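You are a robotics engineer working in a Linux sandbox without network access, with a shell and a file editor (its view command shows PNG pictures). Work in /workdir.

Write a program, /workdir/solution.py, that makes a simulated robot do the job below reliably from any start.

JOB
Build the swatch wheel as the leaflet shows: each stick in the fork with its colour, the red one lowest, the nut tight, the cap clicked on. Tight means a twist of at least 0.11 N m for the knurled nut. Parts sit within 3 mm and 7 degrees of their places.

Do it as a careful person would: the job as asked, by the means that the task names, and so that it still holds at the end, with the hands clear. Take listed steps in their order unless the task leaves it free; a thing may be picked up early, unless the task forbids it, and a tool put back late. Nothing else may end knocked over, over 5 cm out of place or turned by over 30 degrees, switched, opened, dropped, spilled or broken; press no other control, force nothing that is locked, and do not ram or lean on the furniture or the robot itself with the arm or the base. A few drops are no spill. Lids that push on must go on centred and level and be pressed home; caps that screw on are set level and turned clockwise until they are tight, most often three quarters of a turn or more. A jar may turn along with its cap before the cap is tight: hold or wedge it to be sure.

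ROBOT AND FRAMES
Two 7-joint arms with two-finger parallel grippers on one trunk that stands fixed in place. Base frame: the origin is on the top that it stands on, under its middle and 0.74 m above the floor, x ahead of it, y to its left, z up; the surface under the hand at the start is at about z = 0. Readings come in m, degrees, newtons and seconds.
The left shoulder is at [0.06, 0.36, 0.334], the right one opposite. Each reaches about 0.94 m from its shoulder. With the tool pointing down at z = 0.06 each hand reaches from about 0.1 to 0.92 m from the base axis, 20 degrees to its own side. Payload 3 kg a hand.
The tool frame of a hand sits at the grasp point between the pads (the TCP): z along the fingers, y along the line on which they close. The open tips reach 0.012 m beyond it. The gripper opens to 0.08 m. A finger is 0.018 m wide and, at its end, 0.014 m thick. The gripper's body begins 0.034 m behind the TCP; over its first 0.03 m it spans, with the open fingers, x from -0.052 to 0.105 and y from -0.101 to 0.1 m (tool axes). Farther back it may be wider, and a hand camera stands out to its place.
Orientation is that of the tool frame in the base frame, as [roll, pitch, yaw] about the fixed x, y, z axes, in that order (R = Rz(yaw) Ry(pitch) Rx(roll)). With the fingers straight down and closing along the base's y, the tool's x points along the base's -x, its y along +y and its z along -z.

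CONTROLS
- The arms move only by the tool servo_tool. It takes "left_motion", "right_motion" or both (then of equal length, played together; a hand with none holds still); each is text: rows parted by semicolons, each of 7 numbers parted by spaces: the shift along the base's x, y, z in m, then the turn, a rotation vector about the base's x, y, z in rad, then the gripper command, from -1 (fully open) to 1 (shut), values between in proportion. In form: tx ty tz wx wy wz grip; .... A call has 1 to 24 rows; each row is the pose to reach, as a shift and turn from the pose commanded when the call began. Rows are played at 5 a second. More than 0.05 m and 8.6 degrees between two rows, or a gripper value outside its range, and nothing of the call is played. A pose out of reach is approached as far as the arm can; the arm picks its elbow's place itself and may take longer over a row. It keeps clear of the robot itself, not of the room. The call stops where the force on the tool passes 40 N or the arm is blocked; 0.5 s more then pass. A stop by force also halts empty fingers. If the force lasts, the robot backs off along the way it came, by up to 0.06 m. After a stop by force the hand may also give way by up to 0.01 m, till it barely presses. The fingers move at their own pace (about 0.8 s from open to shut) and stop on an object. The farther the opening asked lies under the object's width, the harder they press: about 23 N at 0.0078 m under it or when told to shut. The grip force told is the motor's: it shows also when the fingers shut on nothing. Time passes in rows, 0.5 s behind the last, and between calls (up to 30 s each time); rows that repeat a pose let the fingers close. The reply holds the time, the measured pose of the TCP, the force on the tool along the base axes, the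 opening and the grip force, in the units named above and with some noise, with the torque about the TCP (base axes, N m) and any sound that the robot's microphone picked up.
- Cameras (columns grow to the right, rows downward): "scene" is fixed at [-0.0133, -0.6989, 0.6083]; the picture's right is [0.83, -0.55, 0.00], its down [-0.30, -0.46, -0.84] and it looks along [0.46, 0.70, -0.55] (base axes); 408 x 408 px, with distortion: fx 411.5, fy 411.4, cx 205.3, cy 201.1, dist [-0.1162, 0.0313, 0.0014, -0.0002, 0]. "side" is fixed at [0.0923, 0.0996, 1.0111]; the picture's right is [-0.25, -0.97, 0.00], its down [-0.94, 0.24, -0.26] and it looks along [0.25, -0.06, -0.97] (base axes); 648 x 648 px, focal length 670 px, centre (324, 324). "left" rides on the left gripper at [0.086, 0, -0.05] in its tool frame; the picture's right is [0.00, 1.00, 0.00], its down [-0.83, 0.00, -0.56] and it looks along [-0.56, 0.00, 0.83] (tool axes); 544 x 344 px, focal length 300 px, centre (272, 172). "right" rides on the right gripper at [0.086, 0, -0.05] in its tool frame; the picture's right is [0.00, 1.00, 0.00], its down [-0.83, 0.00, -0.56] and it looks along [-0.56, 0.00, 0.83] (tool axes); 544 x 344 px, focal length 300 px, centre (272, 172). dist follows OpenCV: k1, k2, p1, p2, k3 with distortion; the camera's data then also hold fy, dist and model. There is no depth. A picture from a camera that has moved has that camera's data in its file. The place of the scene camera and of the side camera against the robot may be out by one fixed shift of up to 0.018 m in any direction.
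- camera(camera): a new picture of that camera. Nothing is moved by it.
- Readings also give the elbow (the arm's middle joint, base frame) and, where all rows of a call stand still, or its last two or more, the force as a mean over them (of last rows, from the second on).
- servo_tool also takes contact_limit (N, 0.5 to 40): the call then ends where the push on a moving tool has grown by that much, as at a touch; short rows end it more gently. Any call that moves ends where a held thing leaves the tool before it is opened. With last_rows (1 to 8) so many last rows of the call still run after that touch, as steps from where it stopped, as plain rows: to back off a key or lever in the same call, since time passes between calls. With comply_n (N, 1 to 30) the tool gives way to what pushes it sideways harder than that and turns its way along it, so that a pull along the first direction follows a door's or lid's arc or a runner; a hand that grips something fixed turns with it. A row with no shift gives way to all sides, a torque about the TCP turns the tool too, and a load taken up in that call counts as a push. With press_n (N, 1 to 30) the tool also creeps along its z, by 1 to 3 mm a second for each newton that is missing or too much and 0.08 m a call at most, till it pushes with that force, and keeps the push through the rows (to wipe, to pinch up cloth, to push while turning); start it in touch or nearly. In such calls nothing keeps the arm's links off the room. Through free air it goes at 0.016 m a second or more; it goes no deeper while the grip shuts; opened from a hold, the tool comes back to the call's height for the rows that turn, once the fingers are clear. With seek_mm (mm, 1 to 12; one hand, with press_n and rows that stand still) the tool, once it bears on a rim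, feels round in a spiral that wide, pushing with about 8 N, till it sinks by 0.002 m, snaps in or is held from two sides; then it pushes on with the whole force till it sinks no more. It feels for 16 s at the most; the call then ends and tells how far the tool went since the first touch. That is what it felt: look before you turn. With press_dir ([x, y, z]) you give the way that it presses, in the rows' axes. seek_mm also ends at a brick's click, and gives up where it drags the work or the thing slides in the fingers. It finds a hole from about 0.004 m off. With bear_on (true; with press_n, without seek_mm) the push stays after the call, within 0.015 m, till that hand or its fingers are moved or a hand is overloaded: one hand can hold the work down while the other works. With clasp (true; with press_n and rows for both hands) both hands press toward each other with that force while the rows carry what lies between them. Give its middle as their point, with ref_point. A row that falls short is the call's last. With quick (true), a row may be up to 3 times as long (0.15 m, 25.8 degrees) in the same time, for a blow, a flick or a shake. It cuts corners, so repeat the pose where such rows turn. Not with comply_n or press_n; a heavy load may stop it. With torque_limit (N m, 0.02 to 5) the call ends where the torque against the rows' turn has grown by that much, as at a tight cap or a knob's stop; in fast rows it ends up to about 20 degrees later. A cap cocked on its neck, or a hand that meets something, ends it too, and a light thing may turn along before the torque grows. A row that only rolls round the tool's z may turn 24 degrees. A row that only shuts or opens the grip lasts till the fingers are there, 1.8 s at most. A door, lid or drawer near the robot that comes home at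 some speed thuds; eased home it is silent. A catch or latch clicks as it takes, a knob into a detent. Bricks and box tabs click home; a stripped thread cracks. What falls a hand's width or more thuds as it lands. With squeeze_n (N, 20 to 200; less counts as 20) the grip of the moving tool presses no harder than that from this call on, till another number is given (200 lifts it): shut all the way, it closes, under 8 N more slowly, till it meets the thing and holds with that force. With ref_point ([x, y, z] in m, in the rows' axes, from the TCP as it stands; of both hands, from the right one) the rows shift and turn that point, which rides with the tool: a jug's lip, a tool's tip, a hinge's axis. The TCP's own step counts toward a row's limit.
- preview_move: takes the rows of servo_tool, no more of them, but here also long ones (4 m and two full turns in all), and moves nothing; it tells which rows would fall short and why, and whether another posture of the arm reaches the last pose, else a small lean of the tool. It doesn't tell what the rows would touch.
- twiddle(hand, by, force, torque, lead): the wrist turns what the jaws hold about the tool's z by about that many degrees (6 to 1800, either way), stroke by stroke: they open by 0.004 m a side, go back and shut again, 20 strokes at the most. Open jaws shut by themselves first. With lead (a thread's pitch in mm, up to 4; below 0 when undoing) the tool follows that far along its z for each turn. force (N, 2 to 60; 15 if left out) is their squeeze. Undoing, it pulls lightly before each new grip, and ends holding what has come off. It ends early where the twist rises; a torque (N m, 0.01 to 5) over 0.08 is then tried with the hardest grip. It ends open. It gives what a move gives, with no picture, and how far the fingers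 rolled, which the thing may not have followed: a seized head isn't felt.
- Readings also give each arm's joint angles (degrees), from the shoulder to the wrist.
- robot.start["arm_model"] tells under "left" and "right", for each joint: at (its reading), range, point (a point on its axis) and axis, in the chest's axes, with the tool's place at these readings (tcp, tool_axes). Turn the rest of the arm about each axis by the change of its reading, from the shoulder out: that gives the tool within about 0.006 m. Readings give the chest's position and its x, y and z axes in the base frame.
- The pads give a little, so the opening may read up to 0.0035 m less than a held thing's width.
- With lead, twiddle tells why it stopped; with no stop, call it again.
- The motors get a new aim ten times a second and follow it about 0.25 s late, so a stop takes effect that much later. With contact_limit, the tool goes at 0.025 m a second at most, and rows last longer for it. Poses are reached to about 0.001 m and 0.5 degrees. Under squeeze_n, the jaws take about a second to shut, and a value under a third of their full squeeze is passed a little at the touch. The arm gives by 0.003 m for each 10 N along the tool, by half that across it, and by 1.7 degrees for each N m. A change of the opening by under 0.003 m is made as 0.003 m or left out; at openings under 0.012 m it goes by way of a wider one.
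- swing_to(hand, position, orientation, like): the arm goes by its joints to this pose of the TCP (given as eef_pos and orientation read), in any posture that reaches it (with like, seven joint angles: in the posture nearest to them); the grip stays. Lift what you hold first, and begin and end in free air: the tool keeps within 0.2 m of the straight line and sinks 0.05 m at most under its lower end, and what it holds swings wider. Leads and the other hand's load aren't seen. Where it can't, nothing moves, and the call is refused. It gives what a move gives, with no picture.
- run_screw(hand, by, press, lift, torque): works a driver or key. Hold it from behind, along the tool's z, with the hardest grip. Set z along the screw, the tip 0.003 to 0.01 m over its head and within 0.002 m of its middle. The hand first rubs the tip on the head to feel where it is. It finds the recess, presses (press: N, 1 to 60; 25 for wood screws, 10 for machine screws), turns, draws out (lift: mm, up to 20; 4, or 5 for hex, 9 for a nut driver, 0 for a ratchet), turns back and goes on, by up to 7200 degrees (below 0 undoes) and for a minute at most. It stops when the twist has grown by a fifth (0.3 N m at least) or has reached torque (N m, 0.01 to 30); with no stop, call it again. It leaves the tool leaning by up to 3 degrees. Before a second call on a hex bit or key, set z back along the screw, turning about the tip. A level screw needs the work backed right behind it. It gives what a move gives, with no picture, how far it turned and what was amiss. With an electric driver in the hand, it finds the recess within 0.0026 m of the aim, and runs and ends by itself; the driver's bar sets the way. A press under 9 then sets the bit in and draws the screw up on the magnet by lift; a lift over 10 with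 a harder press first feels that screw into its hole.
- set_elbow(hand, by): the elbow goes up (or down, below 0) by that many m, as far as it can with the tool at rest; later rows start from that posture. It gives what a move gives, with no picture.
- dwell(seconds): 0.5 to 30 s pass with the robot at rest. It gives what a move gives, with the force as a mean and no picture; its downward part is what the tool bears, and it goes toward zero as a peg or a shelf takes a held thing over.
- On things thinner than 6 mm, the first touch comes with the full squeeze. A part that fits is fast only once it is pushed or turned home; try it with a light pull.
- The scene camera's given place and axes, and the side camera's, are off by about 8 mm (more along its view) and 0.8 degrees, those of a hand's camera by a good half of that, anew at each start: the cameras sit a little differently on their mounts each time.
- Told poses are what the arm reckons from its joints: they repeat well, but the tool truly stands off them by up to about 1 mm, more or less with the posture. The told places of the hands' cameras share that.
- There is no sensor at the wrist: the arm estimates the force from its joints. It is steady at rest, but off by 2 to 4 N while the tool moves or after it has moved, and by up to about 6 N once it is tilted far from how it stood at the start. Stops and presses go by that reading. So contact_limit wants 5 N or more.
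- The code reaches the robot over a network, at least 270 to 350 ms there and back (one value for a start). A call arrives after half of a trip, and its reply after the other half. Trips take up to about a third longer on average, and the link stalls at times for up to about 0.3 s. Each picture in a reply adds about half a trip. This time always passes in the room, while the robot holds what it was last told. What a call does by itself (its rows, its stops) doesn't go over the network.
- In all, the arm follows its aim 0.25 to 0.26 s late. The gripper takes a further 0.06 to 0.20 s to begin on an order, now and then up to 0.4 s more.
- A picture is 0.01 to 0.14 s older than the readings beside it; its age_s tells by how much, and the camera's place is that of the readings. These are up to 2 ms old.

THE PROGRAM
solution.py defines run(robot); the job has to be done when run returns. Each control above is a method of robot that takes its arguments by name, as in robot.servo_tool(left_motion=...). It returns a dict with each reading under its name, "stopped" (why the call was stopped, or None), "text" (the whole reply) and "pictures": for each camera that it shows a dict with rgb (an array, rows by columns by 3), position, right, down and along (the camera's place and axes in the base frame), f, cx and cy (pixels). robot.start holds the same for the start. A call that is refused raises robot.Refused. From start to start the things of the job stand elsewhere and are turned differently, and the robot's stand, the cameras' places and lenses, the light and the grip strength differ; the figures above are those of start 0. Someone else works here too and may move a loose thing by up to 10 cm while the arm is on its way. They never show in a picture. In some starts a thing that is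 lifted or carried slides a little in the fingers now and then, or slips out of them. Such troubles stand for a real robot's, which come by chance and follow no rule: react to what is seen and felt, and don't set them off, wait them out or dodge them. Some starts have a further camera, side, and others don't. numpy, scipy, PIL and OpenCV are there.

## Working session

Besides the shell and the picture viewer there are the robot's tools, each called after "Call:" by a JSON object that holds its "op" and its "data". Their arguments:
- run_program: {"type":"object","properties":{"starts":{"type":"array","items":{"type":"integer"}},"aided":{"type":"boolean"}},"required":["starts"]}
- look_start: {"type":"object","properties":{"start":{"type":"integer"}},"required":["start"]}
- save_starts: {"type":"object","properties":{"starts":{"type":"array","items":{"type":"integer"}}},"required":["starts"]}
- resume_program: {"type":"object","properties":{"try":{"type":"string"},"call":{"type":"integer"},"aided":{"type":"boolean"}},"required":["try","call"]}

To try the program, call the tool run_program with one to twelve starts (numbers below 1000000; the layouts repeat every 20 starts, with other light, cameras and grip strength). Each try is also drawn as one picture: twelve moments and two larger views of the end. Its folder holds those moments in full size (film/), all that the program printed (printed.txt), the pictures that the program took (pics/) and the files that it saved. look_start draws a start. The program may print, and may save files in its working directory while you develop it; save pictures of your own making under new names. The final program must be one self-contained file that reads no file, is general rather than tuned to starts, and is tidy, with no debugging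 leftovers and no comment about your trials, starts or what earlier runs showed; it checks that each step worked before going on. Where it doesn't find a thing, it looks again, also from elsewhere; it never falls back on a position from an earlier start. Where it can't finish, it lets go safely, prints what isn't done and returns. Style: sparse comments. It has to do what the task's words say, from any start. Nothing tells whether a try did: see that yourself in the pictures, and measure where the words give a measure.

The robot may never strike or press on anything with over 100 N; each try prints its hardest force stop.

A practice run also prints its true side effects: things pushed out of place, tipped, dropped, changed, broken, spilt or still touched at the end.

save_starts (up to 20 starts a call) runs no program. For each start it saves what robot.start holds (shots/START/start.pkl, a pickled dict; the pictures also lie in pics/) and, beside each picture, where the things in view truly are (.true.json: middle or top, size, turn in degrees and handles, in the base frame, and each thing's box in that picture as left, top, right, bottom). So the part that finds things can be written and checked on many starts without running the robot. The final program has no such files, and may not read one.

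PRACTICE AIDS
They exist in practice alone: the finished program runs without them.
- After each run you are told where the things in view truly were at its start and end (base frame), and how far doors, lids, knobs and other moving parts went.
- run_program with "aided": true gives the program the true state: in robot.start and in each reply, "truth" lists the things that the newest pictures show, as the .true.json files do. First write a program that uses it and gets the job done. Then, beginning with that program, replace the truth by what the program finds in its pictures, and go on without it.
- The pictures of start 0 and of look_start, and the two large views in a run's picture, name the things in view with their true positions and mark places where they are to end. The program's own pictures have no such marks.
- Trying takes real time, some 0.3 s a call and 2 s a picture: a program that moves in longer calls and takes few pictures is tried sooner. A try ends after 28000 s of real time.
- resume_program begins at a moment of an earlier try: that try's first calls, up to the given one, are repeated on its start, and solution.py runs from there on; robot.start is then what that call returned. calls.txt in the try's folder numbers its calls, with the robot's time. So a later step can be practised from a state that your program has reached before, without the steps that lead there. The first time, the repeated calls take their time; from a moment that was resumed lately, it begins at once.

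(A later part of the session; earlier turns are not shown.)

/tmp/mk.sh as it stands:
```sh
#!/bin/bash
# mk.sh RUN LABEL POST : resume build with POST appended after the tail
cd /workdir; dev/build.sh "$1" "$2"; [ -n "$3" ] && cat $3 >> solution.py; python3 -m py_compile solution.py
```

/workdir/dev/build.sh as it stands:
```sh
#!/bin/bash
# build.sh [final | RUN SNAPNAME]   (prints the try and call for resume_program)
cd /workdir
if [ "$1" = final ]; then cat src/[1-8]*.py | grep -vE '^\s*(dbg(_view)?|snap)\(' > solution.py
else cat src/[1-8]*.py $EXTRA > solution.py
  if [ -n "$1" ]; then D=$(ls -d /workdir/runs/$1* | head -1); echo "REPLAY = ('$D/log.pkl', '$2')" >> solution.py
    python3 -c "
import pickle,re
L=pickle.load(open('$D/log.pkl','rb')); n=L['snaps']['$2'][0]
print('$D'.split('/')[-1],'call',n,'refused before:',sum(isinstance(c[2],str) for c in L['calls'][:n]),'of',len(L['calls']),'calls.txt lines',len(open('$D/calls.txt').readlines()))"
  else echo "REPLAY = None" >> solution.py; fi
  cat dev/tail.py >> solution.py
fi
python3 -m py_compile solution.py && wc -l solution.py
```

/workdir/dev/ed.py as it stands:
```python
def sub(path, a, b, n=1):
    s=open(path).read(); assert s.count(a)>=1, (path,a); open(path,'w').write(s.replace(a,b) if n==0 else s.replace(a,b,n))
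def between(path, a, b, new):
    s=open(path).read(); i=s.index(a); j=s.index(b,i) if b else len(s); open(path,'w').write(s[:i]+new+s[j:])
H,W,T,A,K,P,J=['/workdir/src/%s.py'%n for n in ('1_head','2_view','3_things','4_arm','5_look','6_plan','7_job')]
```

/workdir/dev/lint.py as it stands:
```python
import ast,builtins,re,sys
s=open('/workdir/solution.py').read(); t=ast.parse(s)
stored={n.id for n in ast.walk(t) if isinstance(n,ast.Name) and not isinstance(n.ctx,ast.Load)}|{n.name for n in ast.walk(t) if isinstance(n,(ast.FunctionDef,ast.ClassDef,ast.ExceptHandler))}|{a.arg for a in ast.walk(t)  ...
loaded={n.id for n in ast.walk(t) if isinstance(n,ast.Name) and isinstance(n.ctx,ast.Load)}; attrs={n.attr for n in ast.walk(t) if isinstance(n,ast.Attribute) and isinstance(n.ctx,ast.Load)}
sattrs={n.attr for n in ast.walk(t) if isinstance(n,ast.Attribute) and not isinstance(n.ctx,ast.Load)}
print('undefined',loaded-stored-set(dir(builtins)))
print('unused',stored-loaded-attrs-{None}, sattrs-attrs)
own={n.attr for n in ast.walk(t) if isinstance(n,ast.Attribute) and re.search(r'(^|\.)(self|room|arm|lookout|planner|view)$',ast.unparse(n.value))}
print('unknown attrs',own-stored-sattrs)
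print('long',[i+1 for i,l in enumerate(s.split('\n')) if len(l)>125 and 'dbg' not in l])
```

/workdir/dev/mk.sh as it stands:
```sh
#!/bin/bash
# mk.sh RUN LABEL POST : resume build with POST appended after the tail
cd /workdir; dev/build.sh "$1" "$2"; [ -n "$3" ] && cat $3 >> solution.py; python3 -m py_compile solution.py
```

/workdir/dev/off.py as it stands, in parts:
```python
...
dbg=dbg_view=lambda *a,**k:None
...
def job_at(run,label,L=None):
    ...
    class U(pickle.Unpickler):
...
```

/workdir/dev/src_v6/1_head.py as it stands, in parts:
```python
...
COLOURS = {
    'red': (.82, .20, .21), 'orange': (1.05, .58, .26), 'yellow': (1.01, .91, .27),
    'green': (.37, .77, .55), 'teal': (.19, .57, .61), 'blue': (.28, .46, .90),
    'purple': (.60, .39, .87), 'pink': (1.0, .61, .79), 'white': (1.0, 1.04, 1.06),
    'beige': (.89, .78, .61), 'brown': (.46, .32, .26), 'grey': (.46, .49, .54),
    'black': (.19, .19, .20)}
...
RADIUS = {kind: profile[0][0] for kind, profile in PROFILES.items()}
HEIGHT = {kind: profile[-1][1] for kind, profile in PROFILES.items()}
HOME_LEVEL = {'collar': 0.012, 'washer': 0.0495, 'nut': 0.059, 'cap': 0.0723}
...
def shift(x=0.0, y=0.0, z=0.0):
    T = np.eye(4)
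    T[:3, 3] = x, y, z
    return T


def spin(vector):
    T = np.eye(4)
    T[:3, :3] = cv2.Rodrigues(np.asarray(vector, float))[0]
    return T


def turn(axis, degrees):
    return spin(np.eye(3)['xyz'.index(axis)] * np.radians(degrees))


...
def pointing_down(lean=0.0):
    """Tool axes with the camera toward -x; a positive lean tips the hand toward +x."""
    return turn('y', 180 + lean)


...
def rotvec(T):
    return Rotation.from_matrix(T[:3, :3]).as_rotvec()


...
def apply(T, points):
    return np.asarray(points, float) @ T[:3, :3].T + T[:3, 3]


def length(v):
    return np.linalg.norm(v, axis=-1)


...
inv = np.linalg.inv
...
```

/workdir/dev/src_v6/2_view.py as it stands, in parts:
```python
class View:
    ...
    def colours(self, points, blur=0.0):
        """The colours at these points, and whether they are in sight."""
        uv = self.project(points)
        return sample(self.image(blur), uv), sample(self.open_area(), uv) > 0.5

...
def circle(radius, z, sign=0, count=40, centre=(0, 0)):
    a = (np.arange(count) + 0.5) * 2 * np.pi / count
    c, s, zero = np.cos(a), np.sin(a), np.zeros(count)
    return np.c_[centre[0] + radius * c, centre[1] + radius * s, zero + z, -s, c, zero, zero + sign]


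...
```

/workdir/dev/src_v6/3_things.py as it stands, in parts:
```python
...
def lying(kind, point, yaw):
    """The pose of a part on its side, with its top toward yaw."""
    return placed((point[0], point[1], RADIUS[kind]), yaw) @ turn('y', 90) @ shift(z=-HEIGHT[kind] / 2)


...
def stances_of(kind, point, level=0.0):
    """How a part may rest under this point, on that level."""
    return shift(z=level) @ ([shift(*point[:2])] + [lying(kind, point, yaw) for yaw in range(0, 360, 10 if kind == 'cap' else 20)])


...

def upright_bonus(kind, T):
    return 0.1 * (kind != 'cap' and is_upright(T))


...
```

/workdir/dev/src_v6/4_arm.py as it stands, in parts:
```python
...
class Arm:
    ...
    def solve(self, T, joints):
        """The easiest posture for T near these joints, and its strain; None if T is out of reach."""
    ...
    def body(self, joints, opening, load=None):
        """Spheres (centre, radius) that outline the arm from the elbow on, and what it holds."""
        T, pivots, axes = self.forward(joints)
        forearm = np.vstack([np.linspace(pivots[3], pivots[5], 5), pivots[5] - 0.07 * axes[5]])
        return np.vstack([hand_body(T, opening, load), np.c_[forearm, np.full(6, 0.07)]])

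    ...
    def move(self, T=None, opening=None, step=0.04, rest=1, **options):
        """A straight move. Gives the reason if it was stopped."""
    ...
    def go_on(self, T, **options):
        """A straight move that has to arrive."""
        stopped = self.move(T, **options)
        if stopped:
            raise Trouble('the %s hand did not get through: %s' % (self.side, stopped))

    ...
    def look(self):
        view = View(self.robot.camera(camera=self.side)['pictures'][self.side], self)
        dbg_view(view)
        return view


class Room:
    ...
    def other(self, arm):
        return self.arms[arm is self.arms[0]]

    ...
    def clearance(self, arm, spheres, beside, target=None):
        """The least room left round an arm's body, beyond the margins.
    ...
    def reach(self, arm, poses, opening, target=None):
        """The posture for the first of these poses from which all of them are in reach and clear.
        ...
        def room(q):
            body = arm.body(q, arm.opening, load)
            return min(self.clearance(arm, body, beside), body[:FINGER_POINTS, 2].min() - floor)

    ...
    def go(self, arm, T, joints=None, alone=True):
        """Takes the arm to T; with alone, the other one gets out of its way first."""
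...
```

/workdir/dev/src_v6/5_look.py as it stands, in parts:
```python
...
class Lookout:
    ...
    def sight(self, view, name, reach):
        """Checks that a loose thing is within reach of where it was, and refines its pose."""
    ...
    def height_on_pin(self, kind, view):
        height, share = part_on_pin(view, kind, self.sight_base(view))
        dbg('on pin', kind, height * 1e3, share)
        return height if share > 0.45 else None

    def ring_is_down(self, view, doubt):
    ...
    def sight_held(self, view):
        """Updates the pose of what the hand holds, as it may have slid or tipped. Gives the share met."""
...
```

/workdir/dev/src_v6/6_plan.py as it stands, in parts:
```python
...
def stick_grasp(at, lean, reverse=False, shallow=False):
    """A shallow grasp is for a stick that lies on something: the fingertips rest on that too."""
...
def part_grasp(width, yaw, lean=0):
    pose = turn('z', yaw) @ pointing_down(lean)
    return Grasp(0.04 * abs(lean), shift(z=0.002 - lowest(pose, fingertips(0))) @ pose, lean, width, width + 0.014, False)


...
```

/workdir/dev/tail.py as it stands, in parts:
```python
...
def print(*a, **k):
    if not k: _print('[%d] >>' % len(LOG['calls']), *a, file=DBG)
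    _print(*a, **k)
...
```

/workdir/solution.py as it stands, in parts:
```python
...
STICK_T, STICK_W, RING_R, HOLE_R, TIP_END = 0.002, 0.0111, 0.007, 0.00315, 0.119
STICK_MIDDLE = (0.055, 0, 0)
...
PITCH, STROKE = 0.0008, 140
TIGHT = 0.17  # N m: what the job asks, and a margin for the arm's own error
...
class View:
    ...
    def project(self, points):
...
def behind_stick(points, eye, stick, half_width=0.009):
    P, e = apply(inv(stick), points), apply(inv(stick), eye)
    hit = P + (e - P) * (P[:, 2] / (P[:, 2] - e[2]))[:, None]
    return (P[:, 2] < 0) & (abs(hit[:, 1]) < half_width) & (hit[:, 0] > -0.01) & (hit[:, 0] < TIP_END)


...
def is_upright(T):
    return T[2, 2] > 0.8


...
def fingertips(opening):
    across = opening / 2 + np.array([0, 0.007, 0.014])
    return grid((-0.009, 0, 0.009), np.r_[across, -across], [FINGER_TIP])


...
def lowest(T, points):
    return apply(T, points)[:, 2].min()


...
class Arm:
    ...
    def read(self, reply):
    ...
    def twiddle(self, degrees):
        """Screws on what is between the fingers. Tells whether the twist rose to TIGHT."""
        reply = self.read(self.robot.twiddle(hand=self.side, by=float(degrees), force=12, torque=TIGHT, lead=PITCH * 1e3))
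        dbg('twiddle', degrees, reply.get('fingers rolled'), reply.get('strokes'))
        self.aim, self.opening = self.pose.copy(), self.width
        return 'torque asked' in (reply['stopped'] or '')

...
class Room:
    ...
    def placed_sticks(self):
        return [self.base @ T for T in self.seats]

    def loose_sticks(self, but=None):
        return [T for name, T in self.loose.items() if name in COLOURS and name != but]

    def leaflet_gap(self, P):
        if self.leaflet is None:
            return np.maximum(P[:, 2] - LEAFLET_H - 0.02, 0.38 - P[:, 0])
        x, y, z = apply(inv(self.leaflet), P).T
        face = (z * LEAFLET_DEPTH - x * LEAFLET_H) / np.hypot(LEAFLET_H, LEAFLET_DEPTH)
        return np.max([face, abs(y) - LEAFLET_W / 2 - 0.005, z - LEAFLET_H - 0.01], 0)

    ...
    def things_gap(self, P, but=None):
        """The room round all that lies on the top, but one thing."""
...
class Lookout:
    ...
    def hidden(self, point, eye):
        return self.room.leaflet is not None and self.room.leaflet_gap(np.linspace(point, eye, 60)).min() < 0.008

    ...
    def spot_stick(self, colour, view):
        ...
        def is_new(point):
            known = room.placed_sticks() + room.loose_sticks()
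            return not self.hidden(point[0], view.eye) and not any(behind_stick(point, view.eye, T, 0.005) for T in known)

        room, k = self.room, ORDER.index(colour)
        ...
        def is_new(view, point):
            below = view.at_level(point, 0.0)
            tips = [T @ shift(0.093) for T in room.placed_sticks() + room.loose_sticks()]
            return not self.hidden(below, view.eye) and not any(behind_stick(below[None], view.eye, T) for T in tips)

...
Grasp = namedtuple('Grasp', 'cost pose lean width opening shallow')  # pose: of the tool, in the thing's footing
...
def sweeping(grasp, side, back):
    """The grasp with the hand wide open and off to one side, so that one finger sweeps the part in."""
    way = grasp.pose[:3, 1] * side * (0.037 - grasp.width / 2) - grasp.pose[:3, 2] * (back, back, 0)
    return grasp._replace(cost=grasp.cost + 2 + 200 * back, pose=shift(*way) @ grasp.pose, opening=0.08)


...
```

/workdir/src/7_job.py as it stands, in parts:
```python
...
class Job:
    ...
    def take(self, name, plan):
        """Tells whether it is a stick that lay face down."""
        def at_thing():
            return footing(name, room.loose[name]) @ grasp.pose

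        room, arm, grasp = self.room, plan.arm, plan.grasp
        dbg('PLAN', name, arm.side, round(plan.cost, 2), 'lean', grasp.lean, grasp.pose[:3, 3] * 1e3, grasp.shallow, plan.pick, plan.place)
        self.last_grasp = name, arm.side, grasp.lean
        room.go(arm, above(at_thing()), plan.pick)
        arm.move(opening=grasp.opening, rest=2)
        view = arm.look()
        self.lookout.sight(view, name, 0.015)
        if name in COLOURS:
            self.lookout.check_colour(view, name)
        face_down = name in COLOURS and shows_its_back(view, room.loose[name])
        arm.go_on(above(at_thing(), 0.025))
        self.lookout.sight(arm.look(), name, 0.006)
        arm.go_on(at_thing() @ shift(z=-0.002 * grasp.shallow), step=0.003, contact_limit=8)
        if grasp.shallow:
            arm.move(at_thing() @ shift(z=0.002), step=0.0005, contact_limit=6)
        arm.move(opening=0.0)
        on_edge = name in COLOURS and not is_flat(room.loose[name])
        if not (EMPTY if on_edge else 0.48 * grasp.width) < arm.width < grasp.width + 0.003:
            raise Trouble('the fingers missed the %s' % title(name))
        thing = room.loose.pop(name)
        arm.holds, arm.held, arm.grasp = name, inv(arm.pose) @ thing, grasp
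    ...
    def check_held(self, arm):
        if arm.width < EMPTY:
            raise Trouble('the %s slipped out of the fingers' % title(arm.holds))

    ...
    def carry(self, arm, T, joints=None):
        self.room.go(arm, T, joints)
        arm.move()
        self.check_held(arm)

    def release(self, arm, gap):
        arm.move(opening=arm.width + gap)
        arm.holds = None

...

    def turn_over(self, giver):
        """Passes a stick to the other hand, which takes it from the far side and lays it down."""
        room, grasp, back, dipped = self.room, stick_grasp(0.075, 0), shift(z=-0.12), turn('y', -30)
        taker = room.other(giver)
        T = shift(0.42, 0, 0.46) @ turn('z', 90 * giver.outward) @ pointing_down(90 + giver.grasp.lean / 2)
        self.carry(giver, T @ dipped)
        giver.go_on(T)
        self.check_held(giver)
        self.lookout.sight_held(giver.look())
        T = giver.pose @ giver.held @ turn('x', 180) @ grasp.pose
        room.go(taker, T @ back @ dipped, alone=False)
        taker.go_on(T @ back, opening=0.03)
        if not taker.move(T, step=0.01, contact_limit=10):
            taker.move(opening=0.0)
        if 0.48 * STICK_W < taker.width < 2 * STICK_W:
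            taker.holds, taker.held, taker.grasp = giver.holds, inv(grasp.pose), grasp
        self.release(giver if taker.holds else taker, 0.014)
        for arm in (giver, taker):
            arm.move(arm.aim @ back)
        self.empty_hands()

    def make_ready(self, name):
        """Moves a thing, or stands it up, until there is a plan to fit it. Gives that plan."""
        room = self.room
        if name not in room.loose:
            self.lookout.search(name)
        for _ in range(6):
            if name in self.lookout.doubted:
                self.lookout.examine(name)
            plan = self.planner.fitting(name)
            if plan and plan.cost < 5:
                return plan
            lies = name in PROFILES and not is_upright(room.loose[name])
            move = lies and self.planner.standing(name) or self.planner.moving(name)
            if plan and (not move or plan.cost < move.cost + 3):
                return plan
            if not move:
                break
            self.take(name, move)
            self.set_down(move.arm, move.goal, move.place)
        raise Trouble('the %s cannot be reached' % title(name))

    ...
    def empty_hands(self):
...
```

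```bash
cd /workdir/dev; python3 - <<'E'
from ed import *
sub(T,'''def upright_bonus(kind, T):
''','''def shows_its_boss(view, nut):
    """Whether the nut's upper face has the step that belongs on its underside."""
    rings = [circle(radius, HEIGHT['nut'])[:, :3] for radius in np.arange(0.0045, 0.0101, 0.0005)]
    light = np.log(view.colours(apply(nut, rings), 0.7)[0].mean(-1) + 10)
    dbg('boss', np.median(abs(light - np.linspace(light[0], light[-1], len(light))).max(0)))
    return np.median(abs(light - np.linspace(light[0], light[-1], len(light))).max(0)) > 0.07


def upright_bonus(kind, T):
''')
sub(T,'''    return shift(z=level) @ ([shift(*point[:2])] + [lying(kind, point, yaw) for yaw in range(0, 360, 10 if kind == 'cap' else 20)])
''','''    on_its_side = [lying(kind, point, yaw) for yaw in range(0, 360, 10 if kind == 'cap' else 20)]
    return shift(z=level) @ ([shift(*point[:2])] + on_its_side)
''')
sub(K,"        return height if share > 0.45 else None\n","        return height if share > 0.45 and height > HOME_LEVEL[kind] - 0.003 else None\n")
sub(J,'"""Tells whether it is a stick that lay face down."""','"""Tells whether the thing lay face down."""')
sub(J,"""        self.lookout.sight(arm.look(), name, 0.006)
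""","""        view = arm.look()
        self.lookout.sight(view, name, 0.006)
        face_down |= name == 'nut' and shows_its_boss(view, room.loose[name])
""")
between(J,"    def turn_over(self, giver):","    def make_ready(self, name):",'''    def turn_over(self, giver):
        """Passes a stick or the nut to the other hand, which takes it from the far side and lays it down."""
        def facing(arm, away, lean):
            return shift(0.42, away * arm.outward, 0.46) @ turn('z', 90 * arm.outward) @ pointing_down(lean)

        taker, back = self.room.other(giver), shift(z=-0.12)
        self.carry(giver, facing(giver, 0, 60))
        giver.go_on(facing(giver, 0, 90 + giver.grasp.lean / 2))
        self.check_held(giver)
        self.lookout.sight_held(giver.look())
        if giver.holds in COLOURS:
            grasp, turned = stick_grasp(0.075, 0), giver.held @ turn('x', 180)
        else:
            grasp, turned = part_grasp(2 * RADIUS['nut'], 90 * giver.outward), shift(*apply(giver.held, (0, 0, HEIGHT['nut'])))
        T = giver.pose @ turned @ grasp.pose
        self.room.go(taker, facing(taker, 0.14, 60), alone=False)
        taker.go_on(T @ back, opening=grasp.width + 0.018)
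        if not taker.move(T, step=0.01, contact_limit=10):
            taker.move(opening=0.0)
        if 0.48 * grasp.width < taker.width < grasp.width + 0.01:
            taker.holds, taker.held, taker.grasp = giver.holds, inv(grasp.pose), grasp
        self.release(giver if taker.holds else taker, 0.014)
        for arm in (giver, taker):
            arm.move(arm.aim @ back)
        self.empty_hands()

''')
E
grep -n "def make_ready" -B3 ../src/7_job.py; cat ed.py; cat > t51.py <<'E'
from off import *
job=job_at('042_start112','red'); room=job.room
def facing(arm, away, lean): return shift(0.42, away * arm.outward, 0.46) @ turn('z', 90 * arm.outward) @ pointing_down(lean)
def follow(arm,q,A,B):
    for f in np.linspace(0,1,12):
        X=shift(*(A[:3,3]+f*(B[:3,3]-A[:3,3])))@spin(f*rotvec(B@inv(A)))@shift(*-A[:3,3])@A
        r=arm.solve(X,q)
        if not r: return None
        q=r[0]
    return q
for giver in room.arms:
  tk=room.other(giver); back=shift(z=-.12)
  for what,lean in (('s',0),('s',36),(1,0),(-1,0)):
    T=facing(giver,0,90+lean/2)
    if what=='s': U=T@inv(stick_grasp(.04,lean).pose)@turn('x',180)@stick_grasp(.075,0).pose
    else:
        held=inv(part_grasp(.025,40).pose); U=T@shift(*apply(held,(0,0,.012)))@part_grasp(.025,90*giver.outward*what).pose
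    a=room.reach(giver,[facing(giver,0,60)],.0); b=room.reach(tk,[facing(tk,.14,60)],.08)
    qg=follow(giver,a[0],facing(giver,0,60),T); q1=follow(tk,b[0],facing(tk,.14,60),U@back); q2=None if q1 is None else follow(tk,q1,U@back,U)
    print(giver.side,what,lean,qg.round(),q1 is not None and q1.round(),q2 is not None and q2.round(),(inv(T)@U)[:3,3]*1e3,(inv(T)@U)[:3,2].round(2))
    if q2 is not None:
        A=giver.body(qg,0.025 if what!='s' else .011); B=tk.body(q2,0.043)
        print('    gap',(length(A[:,None,:3]-B[None,:,:3])-A[:,None,3]-B[None,:,3]).min().round(4), round(room.clearance(tk,tk.body(b[0],0.08),A),3))
E
python3 t51.py
```

```text
100-            arm.move(arm.aim @ back)
101-        self.empty_hands()
102-
103:    def make_ready(self, name):
def sub(path, a, b, n=1):
    s=open(path).read(); assert s.count(a)>=1, (path,a); open(path,'w').write(s.replace(a,b) if n==0 else s.replace(a,b,n))
def between(path, a, b, new):
    s=open(path).read(); i=s.index(a); j=s.index(b,i) if b else len(s); open(path,'w').write(s[:i]+new+s[j:])
H,W,T,A,K,P,J=['/workdir/src/%s.py'%n for n in ('1_head','2_view','3_things','4_arm','5_look','6_plan','7_job')]
left s 0 [ 35. -21.  -7. 145. 105.  65.  52.] [ 11. -25.  -7. 154.  91.  84.  51.] [ 31. -19.  -6. 148. 105.  69.  48.] [-35.   0.  16.] [-0.  0. -1.]
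    gap 0.0189 0.075
left s 36 [ 31. -15.  -6. 148. 120.  84.  41.] [  8. -11.  -4. 156. 104. 102.  36.] [ 29. -11.  -4. 150. 119.  88.  37.] [-33.02   0.    -6.1 ] [ 0.59  0.   -0.81]
    gap 0.009 0.073
left 1 0 [ 35. -21.  -7. 145. 105.  65.  52.] False False [ 0.  0. 16.] [ 0.  0. -1.]
left -1 0 [ 35. -21.  -7. 145. 105.  65.  52.] [ 14. -29.  -9. 152.  90.  83. -34.] [ 33. -23.  -7. 146. 104.  67. -37.] [ 0.  0. 16.] [ 0. -0. -1.]
    gap 0.0152 0.074
right s 0 [ 35. -21.  -7. 145. 105.  65.  52.] [ 11. -25.  -7. 154.  91.  84.  51.] [ 31. -19.  -6. 148. 105.  69.  48.] [-35.   0.  16.] [-0.  0. -1.]
    gap 0.0189 0.075
right s 36 [ 31. -15.  -6. 148. 120.  84.  41.] [  8. -11.  -4. 156. 104. 102.  36.] [ 29. -11.  -4. 150. 119.  88.  37.] [-33.02   0.    -6.1 ] [ 0.59  0.   -0.81]
    gap 0.009 0.073
right 1 0 [ 35. -21.  -7. 145. 105.  65.  52.] False False [ 0.  0. 16.] [ 0. -0. -1.]
right -1 0 [ 35. -21.  -7. 145. 105.  65.  52.] [ 14. -29.  -9. 152.  90.  83. -34.] [ 33. -23.  -7. 146. 104.  67. -37.] [ 0.  0. 16.] [ 0.  0. -1.]
    gap 0.0152 0.074
```

```bash
cd /workdir/dev; python3 - <<'E'
from ed import *
sub(J,"""            grasp, turned = part_grasp(2 * RADIUS['nut'], 90 * giver.outward), shift(*apply(giver.held, (0, 0, HEIGHT['nut'])))
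""","""            grasp = part_grasp(2 * RADIUS['nut'], 90 * taker.outward)
            turned = shift(*apply(giver.held, (0, 0, HEIGHT['nut'])))
""")
E
cat > x10.py <<'E'

_boss, SEEN = shows_its_boss, []
def shows_its_boss(view, nut):
    SEEN.append(1)
    return _boss(view, nut) or len(SEEN) == 1
E
./mk.sh 049_start124 nut dev/x10.py
```

```text
049_start124 call 537 refused before: 0 of 611 calls.txt lines 611
1995 solution.py
```

Call:
{"op": "resume_program", "data": {"try": "049_start124", "call": 537}}

```text
start 124: the program ran to its end; ended at 1542 s after 186 calls; force stops 0; side effects: none; picture: runs/051_start124/film.png
truly, at the start (base frame, m): hub collar middle [0.193, -0.135, 0.006], turned 107.0 degrees; red display stick middle [0.314, 0.178, 0.018], turned -16.0 degrees; orange display stick middle [0.284, -0.283, 0.018], turned 33.0 degrees; yellow display stick middle [0.341, 0.271, 0.018], turned -16.0 degrees; green display stick middle [0.296, 0.117, 0.018], turned -16.0 degrees; teal display stick middle [0.319, -0.336, 0.018], turned 33.0 degrees; blue display stick middle [0.323, 0.209, 0.018], turned -16.0 degrees; purple display stick middle [0.267, -0.256, 0.018], turned 33.0 degrees; pink display stick middle [0.354, -0.39, 0.018], turned 33.0 degrees; white display stick middle [0.305, 0.148, 0.018], turned -16.0 degrees; beige display stick middle [0.301, -0.309, 0.018], turned 33.0 degrees; brown display stick middle [0.332, 0.24, 0.018], turned -16.0 degrees; grey display stick middle [0.287, 0.086, 0.018], turned -16.0 degrees; black display stick middle [0.336, -0.363, 0.018], turned 33.0 degrees; hub washer middle [0.114, -0.025, 0.004], turned -163.0 degrees; knurled nut middle [0.452, -0.068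, 0.006], turned 48.0 degrees
truly, at the end (base frame, m): hub collar middle [0.319, -0.048, 0.018], turned 85.0 degrees; red display stick middle [0.264, -0.048, 0.026], turned 180.0 degrees; orange display stick middle [0.27, -0.023, 0.028], turned 153.0 degrees; yellow display stick middle [0.288, -0.003, 0.03], turned 124.0 degrees; green display stick middle [0.313, 0.007, 0.032], turned 97.0 degrees; teal display stick middle [0.339, 0.003, 0.034], turned 69.0 degrees; blue display stick middle [0.361, -0.012, 0.036], turned 42.0 degrees; purple display stick middle [0.374, -0.035, 0.039], turned 14.0 degrees; pink display stick middle [0.373, -0.062, 0.041], turned -14.0 degrees; white display stick middle [0.361, -0.085, 0.043], turned -41.0 degrees; beige display stick middle [0.34, -0.1, 0.045], turned -69.0 degrees; brown display stick middle [0.313, -0.103, 0.047], turned -97.0 degrees; grey display stick middle [0.288, -0.094, 0.049], turned -124.0 degrees; black display stick middle [0.271, -0.074, 0.051], turned -152.0 degrees; hub washer middle [0.319, -0.048, 0.053], turned 102.0 degrees; knurled nut middle [0.319, -0.048, 0.065], turned -128.0 degrees
The swatch wheel is built.
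calls 723 views 167 cpu 11
```

```bash
cd /workdir; rm -rf dev/src_v7; cp -r src dev/src_v7; grep -E "boss|PLAN|held|>>|refused|STEP|entry|press" runs/051*/dbg.txt | cut -c1-170; grep -E "twiddle" runs/051*/dbg.txt | tail -3; dev/build.sh final; python3 dev/lint.py
```

```text
[537] ==== STEP nut
[537] PLAN nut left 0.15 lean 0 [ 0.  0. 14.] False [ 47.5   24.15   0.   120.91  -0.    34.92  47.5 ] [ 57.66  10.94  -0.   140.44  -0.    28.61  57.66]
[542] boss 0.023017406
[550] held nut [ 0.31 -0.01  0.19] [-0.01  0.05 -0.  ] 0.9003 [ 0.53 -0.02  0.05] [-0.04 -0.02 -0.  ] 0.8887 1.0959 
[565] PLAN nut right 0.18 lean 0 [ 0.  0. 14.] False [ 20.07  -4.54   0.01 165.05   0.    19.49  20.08] [ 50.06   0.61   0.   155.58  -0.    23.8  -39.94]
[570] boss 0.37642837
[578] held nut [-0.11 -0.01 -0.16] [ 0.    0.07 -0.  ] 0.5106 [-0.62 -0.06 -0.33] [ 0.03  2.49 -0.  ] 0.8181 1.1872 SLID
[593] PLAN nut left 0.0 lean 0 [ 0.  0. 14.] False [  8.15   4.95   0.   151.9    0.    23.13   8.15] [ 57.66  10.94  -0.   140.44  -0.    28.61  57.66]
[598] boss 0.028003931
[605] held nut [ 0.1  -0.06  0.04] [ 0.   -0.03  0.  ] 0.9546 [ 0.69 -0.04 -0.3 ] [ 0.01 -0.55  0.  ] 0.956 0.2738 
[607] held nut [ 0.01 -0.    0.03] [ 0.   -0.07  0.  ] 0.8425 [ 0.58  0.   -0.21] [ 0.02 -1.06  0.  ] 0.8982 0.2387 
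[609] entry [ 0.38 -0.05 74.37]
[614] ==== STEP tighten
[690] ==== STEP cap
[690] PLAN cap right 0.1 lean 0 [ 0.  0. 14.] False [ -1.49  11.2   -0.   142.17  -0.01  26.62  -1.49] [ 50.21   0.74  -0.   155.41  -0.    23.85  50.2 ]
[705] held cap [ 0.24 -0.01 -0.02] [-0. -0. -0.] 1.0 [ 0.85 -0.08 -0.43] [ 0. -0. -0.] 0.9677 0.3559 
[707] held cap [ 0.1  -0.02 -0.06] [ 0.   -0.01 -0.  ] 0.9888 [ 0.37 -0.04 -0.24] [0.01 0.04 0.  ] 0.9892 0.1439 
[709] entry [-0.12 -0.02 74.29]
[713] ==== STEP press
[719] press 24 True
[721] ==== STEP end
[723] >> The swatch wheel is built.
[679] twiddle 88.1106 88.0 2
[683] twiddle 50.0 17.0 2
[687] twiddle 50.0 11.0 2
1890 solution.py
undefined set()
unused {'_', '__init__'} set()
unknown attrs set()
long [1068]
```

```bash
cd /workdir; sed -n 1068p solution.py; grep -nE "dbg|snap\(|print\(|#" solution.py | cut -c1-190; awk 'length>120' solution.py | wc -l; sed -n 1,194p src/3_things.py
```

```text
                options.append((found[1] + abs(lean - best_lean) / 30 + 0.3 * (arm is not self.room.last), arm, eye, yaw, lean))
11:# Lengths are in m and angles in degrees. Poses are 4 x 4 matrices in the robot's base frame.
27:PROFILES = {  # (radius, z) from the bottom up
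34:DOWN_LEVEL = {'collar': 0.015, 'washer': 0.056, 'nut': 0.0655, 'cap': 0.0757}  # any higher, it is stuck on the pin
36:TIGHT = 0.17  # N m: what the job asks, and a margin for the arm's own error
187:# An outline is an array of rows: a point, the edge's direction (anticlockwise as seen), and a
188:# sign that is 1 where the inside is lighter, -1 where it is darker and 0 where either may be.
1043:        self.doubted = set()  # what has to be looked at again before its pose is used
1362:Grasp = namedtuple('Grasp', 'cost pose lean width opening shallow')  # pose: of the tool, in the thing's footing
1363:Plan = namedtuple('Plan', 'cost arm grasp pick goal place')  # pick, place: postures above both ends
1547:    # Taking and letting go
1660:    # Onto the pin
1757:    # Fastening
1813:    # The whole job
1847:        if name == 'nut' and room.stack and not self.is_seen_in_place('washer'):  # a falling nut can throw it off
1865:                print('Setback:', trouble)
1886:        print('Not done: %s.' % ', '.join(left) if left else 'The swatch wheel is built.')
12
def fork_yaw(k):
    return -k * FORK_STEP


def seat(k):
    """The place of stick k in the base's frame, whose x points at the red fork."""
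    return placed((0, 0, FIRST_LEVEL + k * STICK_T), fork_yaw(k))


DOTS = np.array([apply(turn('z', fork_yaw(k)), (DOT_CIRCLE, 0, PLATE_TOP)) for k in range(13)])


def behind_stick(points, eye, stick, half_width=0.009):
    P, e = apply(inv(stick), points), apply(inv(stick), eye)
    hit = P + (e - P) * (P[:, 2] / (P[:, 2] - e[2]))[:, None]
    return (P[:, 2] < 0) & (abs(hit[:, 1]) < half_width) & (hit[:, 0] > -0.01) & (hit[:, 0] < TIP_END)


def behind_forks(points, eye):
    heights = np.arange(0.0, 0.05, 0.002)
    P = points[:, None] + (eye - points)[:, None] * (heights[:, None] / (eye - points)[:, None, 2:])
    steps = -np.degrees(np.arctan2(P[..., 1], P[..., 0])) / FORK_STEP
    radius = length(P[..., :2])
    return ((abs(radius - FORK_R) < 0.0042) & (abs(steps - steps.round()) < 0.35) &
            (P[..., 2] < FIRST_LEVEL + 0.0105 + steps.round() % 13 * STICK_T)).any(1)


def base_outline(eye, sticks=()):
    """In the base's frame, less what the forks and these sticks hide."""
    rows = np.vstack([rim(PLATE_R, 0.0006, 0.01, eye, -1, 160)] +
                     [circle(DOT_R, PLATE_TOP, 1, 28, dot[:2]) for dot in DOTS])
    hidden = behind_forks(rows[:, :3], eye)
    for stick in sticks:
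        hidden |= behind_stick(rows[:, :3], eye, stick)
    return rows[~hidden]


def fit_base(view, guess, sticks=(), loose=False):
    """The base's pose from its rim and dots. With loose, the camera's place is in doubt too."""
    spread = (0.01, 0.01, 0.01, 0.7, 0.7, 4) if loose else (0.005, 0.005, 0.001, 0.03, 0.03, 3)
    return fit_outline([view], partial(base_outline, sticks=sticks), guess, spread, (8, 5, 3, 2, 1.5))


def find_base_near(view, guess, sticks=(), loose=False, reach=0.024):
    """First its place, by the rim alone, then its turn."""
    eye = view.eye_in(guess)
    for span in (reach, reach / 8):
        poses = [shift(*step) @ guess for step in grid(*[np.linspace(-span, span, 41)] * 2, [0])]
        blur = max(1, span / 25 * view.focal[0] / length(eye))
        guess = poses[outline_scores(view, rim(PLATE_R, 0.0006, 0.01, eye, -1, 160), poses, blur).argmax()]
    fits = [fit_base(view, guess @ turn('z', yaw), sticks, loose) for yaw in (0, -3, 3, -6, 6, -9, 9)]
    return max(fits, key=lambda f: f[1] - 0.003 * abs(wrap(yaw_of(f[0]) - yaw_of(guess))))


def disc_mean(image, outer, inner=0.0, weights=None):
    n = int(np.ceil(outer))
    r = np.hypot(*np.mgrid[-n:n + 1, -n:n + 1])
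    kernel = ((r <= outer) & (r >= inner)).astype(np.float32)
    kernel /= kernel.sum()
    if weights is None:
        return cv2.filter2D(image, -1, kernel)
    return cv2.filter2D(image * weights, -1, kernel) / np.maximum(cv2.filter2D(weights, -1, kernel), 0.02)


def peaks_of(score, floor, radius, most):
    score, found = score.copy(), []
    while len(found) < most and score.max() > floor:
        i, j = np.unravel_index(score.argmax(), score.shape)
        found.append((i, j))
        cv2.circle(score, (int(j), int(i)), int(radius), float(floor) - 1, -1)
    return found


def find_base(view):
    """The base anywhere in the picture: a dark plate with the ring of coloured dots."""
    cell = 0.003
    points, rgb, seen = view.plan(PLATE_TOP, cell)
    light, seen = np.log(rgb.mean(-1) + 10), seen.astype(np.float32)
    score = (disc_mean(light, 0.11 / cell, 0.094 / cell, seen) - disc_mean(light, 0.086 / cell, 0, seen))
    score *= disc_mean(seen, 0.088 / cell) > 0.6
    wanted = np.log(np.array(list(COLOURS.values())) + 0.05)
    wanted -= wanted.mean(0)
    spots, yaws = DOTS * [1.03, 1.03, 1], range(0, 360, 3)
    rings = np.array([apply(turn('z', yaw), spots) for yaw in yaws])
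    best = 0.5, None
    for i, j in peaks_of(score, 0.15, 0.08 / cell, 3):
        middle = points[i, j] * [1, 1, 0]
        centres = middle + grid(*[np.arange(-0.015, 0.016, 0.003)] * 2, [0])
        colours, shown = view.colours(centres[:, None, None] + rings, 1.0)
        shown &= [~behind_forks(spots, view.eye_in(placed(middle, yaw))) for yaw in yaws]
        got = np.log(colours + 10)
        got = (got - (got * shown[..., None]).sum(2, keepdims=True) /
               np.maximum(shown.sum(2), 1)[..., None, None]) * shown[..., None]
        match = (got * wanted).sum((2, 3)) / np.sqrt((got ** 2).sum((2, 3)) * (wanted ** 2).sum() + 1e-6)
        c, a = np.unravel_index(match.argmax(), match.shape)
        if match[c, a] > best[0]:
            best = match[c, a], placed(centres[c], yaws[a])
    if best[1] is None:
        return None
    base, share = fit_base(view, best[1], loose=True)
    return base if share > 0.6 else None


def stick_outline(eye):
    """In the stick's frame: the origin is in the hole, x runs toward the coloured tip."""
    if eye[2] < 0:
        return stick_outline(eye * (1, -1, -1)) * (1, -1, -1, 1, -1, -1, 1)
    half = STICK_T / 2 - 0.0002
    ring = rim(RING_R, -half, half, eye, 1, 44)
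    rows = [ring[ring[:, 0] < 0.003], rim(HOLE_R, -half, half, eye, -1, 24, bore=True)]
    for side in (-1, 1):
        z = -half if side * eye[1] > STICK_W / 2 else half
        rows.append(grid(np.arange(0.008, 0.08, 0.004), [side * STICK_W / 2], [z], [-side], [0], [0], [1]))
    oval = circle(1.0, 0.001, 0, 28)
    oval[:, :2] = oval[:, :2] * [0.019, 0.0072] + [TIP_END - 0.019, 0]
    oval[:, 4] *= 0.0072 / 0.019
    return np.vstack(rows + [oval[oval[:, 0] > 0.088]])


def ring_outline(eye):
    """The ring end of a stick in the hand, whose shadow may make it darker than what lies below."""
    rows = stick_outline(eye)
    return rows[rows[:, 0] < 0.03] * [1, 1, 1, 1, 1, 1, 0]


def tip_colour(view, stick):
    """The tip's colour against the shaft's white, or None where it is out of sight."""
    tip, seen = view.colours(apply(stick, grid(np.arange(0.092, 0.111, 0.002), (-0.002, 0, 0.002), [0.002])))
    shaft, shown = view.colours(apply(stick, grid(np.arange(0.01, 0.08, 0.002), (-0.002, 0, 0.002), [0.001])))
    if seen.mean() < 0.5 or shown.mean() < 0.3:
        return None
    return np.median(tip[seen], 0) / np.percentile(shaft[shown], 65, axis=0)


def shows_its_back(view, stick):
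    """Whether the shaft is blank where the name would be."""
    along, across = np.arange(0.014, 0.076, 0.0005), np.arange(-0.002, 0.0021, 0.001)
    rgb, seen = view.colours(apply(stick, grid(along, across, [0.001])), 0.7)
    light = np.log(rgb.mean(-1) + 10).reshape(len(along), -1)
    marks = cv2.morphologyEx(light, cv2.MORPH_BLACKHAT, np.ones((21, 1)))
    dbg('lettering', np.percentile(marks, 94), seen.all())
    return seen.all() and np.percentile(marks, 94) < 0.035


def colour_gaps(colour):
    step = np.log((colour + 0.15) / (np.array(list(COLOURS.values())) + 0.15))
    return length(step - 0.4 * step.mean(1, keepdims=True))


def find_ridges(view):
    """Long white strips in the picture: a point of each, on the racks' level, and its heading."""
    cell = 0.0015
    points, rgb, seen = view.plan(RACK_LEVEL, cell)
    white = np.log(rgb.min(-1) + 20).astype(np.float32)
    white = np.where(seen, white, np.median(white[seen]))
    u, v = np.mgrid[-26:27, -26:27] * cell
    score, angle = np.zeros_like(white), np.zeros_like(white)
    for yaw in range(0, 180, 6):
        c, s = np.cos(np.radians(yaw)), np.sin(np.radians(yaw))
        band = np.clip((0.004 - abs(v * c - u * s)) / cell, 0, 1) * (abs(u * c + v * s) < 0.036)
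        mean = cv2.filter2D(white, -1, (band / band.sum()).astype(np.float32))
        flanks = [cv2.warpAffine(mean, np.array([[1, 0, d * c], [0, 1, -d * s]]), mean.shape[::-1],
                                 borderMode=cv2.BORDER_REPLICATE) for d in (-0.011 / cell, 0.011 / cell)]
        ridge = mean - np.maximum(*flanks)
        angle[ridge > score] = yaw
        score = np.maximum(score, ridge)
    return [(points[i, j], angle[i, j]) for i, j in peaks_of(score * seen, 0.06, 0.015 / cell, 70)]


def find_sticks(view, stances=((RACK_LEVEL, 0),), is_new=lambda point: True, least=0.78):
    """Sticks that seem to lie in one of these stances (level, roll): (pose, tip colour, share met)."""
    slides = [turn('z', a) @ shift(x) for x in np.arange(-0.08, -0.005, 0.001) for a in (-2, 0, 2)]
    spread = (0.003, 0.003, 0.0007, 0.3, 0.5, 3) if len(stances) == 1 else (0.003, 0.003, 0.008, 10, 0.5, 3)
    found = []
    for point, heading in find_ridges(view):
        below, trials = view.at_level(point, -0.01)[None], []
        if not is_new(below) or any(behind_stick(below, view.eye, T, 0.005)[0] for T, _, share in found if share > 0.78):
            continue
        for (level, roll), yaw in itertools.product(stances, (heading, heading + 180)):
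            poses = placed(view.at_level(point, level), yaw) @ slides @ turn('x', roll)
            scores = outline_scores(view, stick_outline(view.eye_in(poses[-2])), poses)
            trials.append((scores.max(), poses[scores.argmax()]))
        best, guess = max(trials, key=lambda t: t[0])
        if best > 0.3:
            stick, share = fit_outline([view], stick_outline, guess, spread, (3, 3, 2, 1.5))
            colour = tip_colour(view, stick)
            if share > least and colour is not None:
                found.append((stick, colour, share))
    return found


def unrolled(stick):
    return placed(stick[:3, 3], yaw_of(stick)) @ spin((0, -np.arcsin(stick[2, 0]), 0))
```

```bash
cd /workdir; awk 'length>120{print NR": "$0}' solution.py
```

```text
460:         if not is_new(below) or any(behind_stick(below, view.eye, T, 0.005)[0] for T, _, share in found if share > 0.78):
842:         if length(path - np.linspace(path[0], path[-1], 9)).max() < 0.12 and path[:, 2].min() > path[::8, 2].min() - 0.02:
856:         reply = self.read(self.robot.twiddle(hand=self.side, by=float(degrees), force=12, torque=TIGHT, lead=PITCH * 1e3))
1068:                 options.append((found[1] + abs(lean - best_lean) / 30 + 0.3 * (arm is not self.room.last), arm, eye, yaw, lean))
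1177:             same = [group for group in groups if length(apply(group[1], STICK_MIDDLE) - apply(stick, STICK_MIDDLE)) < 0.014]
1224:             return not self.hidden(point[0], view.eye) and not any(behind_stick(point, view.eye, T, 0.005) for T in known)
1354:         pixels = abs(view.project(apply(moved, outline[:, :3])) - view.project(apply(guess, outline[:, :3])))[:, 1].mean()
1387:     return Grasp(0.04 * abs(lean), shift(z=0.002 - lowest(pose, fingertips(0))) @ pose, lean, width, width + 0.014, False)
1420:         options = [(grasp.cost + 0.1 * (arm is not room.last) + 1.5 * self.failures[name, arm.side, grasp.lean], arm, grasp)
1493:         grasp_at = partial(part_grasp, 2 * RADIUS[name]) if is_upright(self.room.loose[name]) else partial(side_grasp, name)
1496:         swept = [sweeping(g, *way) for g in grasps if g.lean == 50 for way in itertools.product((-1, 1), (0, 0.004, 0.008))]
1501:         return np.min([room.things_gap(P, name), room.leaflet_gap(P) - 0.03, length(P[:, :2] - room.base[:2, 3]) - TIP_END,
```

```bash
cd /workdir/dev; python3 - <<'E'
from ed import *
sub(T,"""        if not is_new(below) or any(behind_stick(below, view.eye, T, 0.005)[0] for T, _, share in found if share > 0.78):
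""","""        sure = [T for T, _, share in found if share > 0.78]
        if not is_new(below) or any(behind_stick(below, view.eye, T, 0.005)[0] for T in sure):
""")
sub(A,"""        if length(path - np.linspace(path[0], path[-1], 9)).max() < 0.12 and path[:, 2].min() > path[::8, 2].min() - 0.02:
""","""        line = np.linspace(path[0], path[-1], 9)
        if length(path - line).max() < 0.12 and path[:, 2].min() > line[:, 2].min() - 0.02:
""")
sub(A,"""        reply = self.read(self.robot.twiddle(hand=self.side, by=float(degrees), force=12, torque=TIGHT, lead=PITCH * 1e3))
""","""        reply = self.robot.twiddle(hand=self.side, by=float(degrees), force=12, torque=TIGHT, lead=PITCH * 1e3)
        self.read(reply)
""")
sub(K,"""                options.append((found[1] + abs(lean - best_lean) / 30 + 0.3 * (arm is not self.room.last), arm, eye, yaw, lean))
""","""                cost = found[1] + abs(lean - best_lean) / 30 + 0.3 * (arm is not self.room.last)
                options.append((cost, arm, eye, yaw, lean))
""")
sub(K,"""            same = [group for group in groups if length(apply(group[1], STICK_MIDDLE) - apply(stick, STICK_MIDDLE)) < 0.014]
""","""            middle = apply(stick, STICK_MIDDLE)
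            same = [group for group in groups if length(apply(group[1], STICK_MIDDLE) - middle) < 0.014]
""")
sub(K,"""            known = room.placed_sticks() + room.loose_sticks()
            return not self.hidden(point[0], view.eye) and not any(behind_stick(point, view.eye, T, 0.005) for T in known)
""","""            known = any(behind_stick(point, view.eye, T, 0.005) for T in room.placed_sticks() + room.loose_sticks())
            return not known and not self.hidden(point[0], view.eye)
""")
sub(K,"""        pixels = abs(view.project(apply(moved, outline[:, :3])) - view.project(apply(guess, outline[:, :3])))[:, 1].mean()
""","""        before, after = (view.project(apply(T, outline[:, :3])) for T in (guess, moved))
        pixels = abs(after - before)[:, 1].mean()
""")
sub(P,"""    return Grasp(0.04 * abs(lean), shift(z=0.002 - lowest(pose, fingertips(0))) @ pose, lean, width, width + 0.014, False)
""","""    pose = shift(z=0.002 - lowest(pose, fingertips(0))) @ pose
    return Grasp(0.04 * abs(lean), pose, lean, width, width + 0.014, False)
""")
sub(P,"""        options = [(grasp.cost + 0.1 * (arm is not room.last) + 1.5 * self.failures[name, arm.side, grasp.lean], arm, grasp)
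                   for grasp in grasps for arm in room.arms]
""","""        options = [(grasp.cost + 0.1 * (arm is not room.last) + 1.5 * self.failures[name, arm.side, grasp.lean],
                    arm, grasp) for grasp in grasps for arm in room.arms]
""")
sub(P,"""        grasp_at = partial(part_grasp, 2 * RADIUS[name]) if is_upright(self.room.loose[name]) else partial(side_grasp, name)
""","""        upright = is_upright(self.room.loose[name])
        grasp_at = partial(part_grasp, 2 * RADIUS[name]) if upright else partial(side_grasp, name)
""")
sub(P,"""        swept = [sweeping(g, *way) for g in grasps if g.lean == 50 for way in itertools.product((-1, 1), (0, 0.004, 0.008))]
""","""        swept = [sweeping(g, side, back) for g in grasps if g.lean == 50
                 for side in (-1, 1) for back in (0, 0.004, 0.008)]
""")
sub(P,"""        return np.min([room.things_gap(P, name), room.leaflet_gap(P) - 0.03, length(P[:, :2] - room.base[:2, 3]) - TIP_END,
""","""        return np.min([room.things_gap(P, name), room.leaflet_gap(P) - 0.03,
                       length(P[:, :2] - room.base[:2, 3]) - TIP_END,
""")
E
cd ..; dev/build.sh final; python3 dev/lint.py; awk 'length>120' solution.py | wc -l; rm -rf dev/src_v8; cp -r src dev/src_v8; cp solution.py dev/final_v8.py; md5sum solution.py
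```

```text
1900 solution.py
undefined set()
unused {'_', '__init__'} set()
unknown attrs set()
long []
0
4087fae3758c8d2b09dbf08602c720c1  solution.py
```

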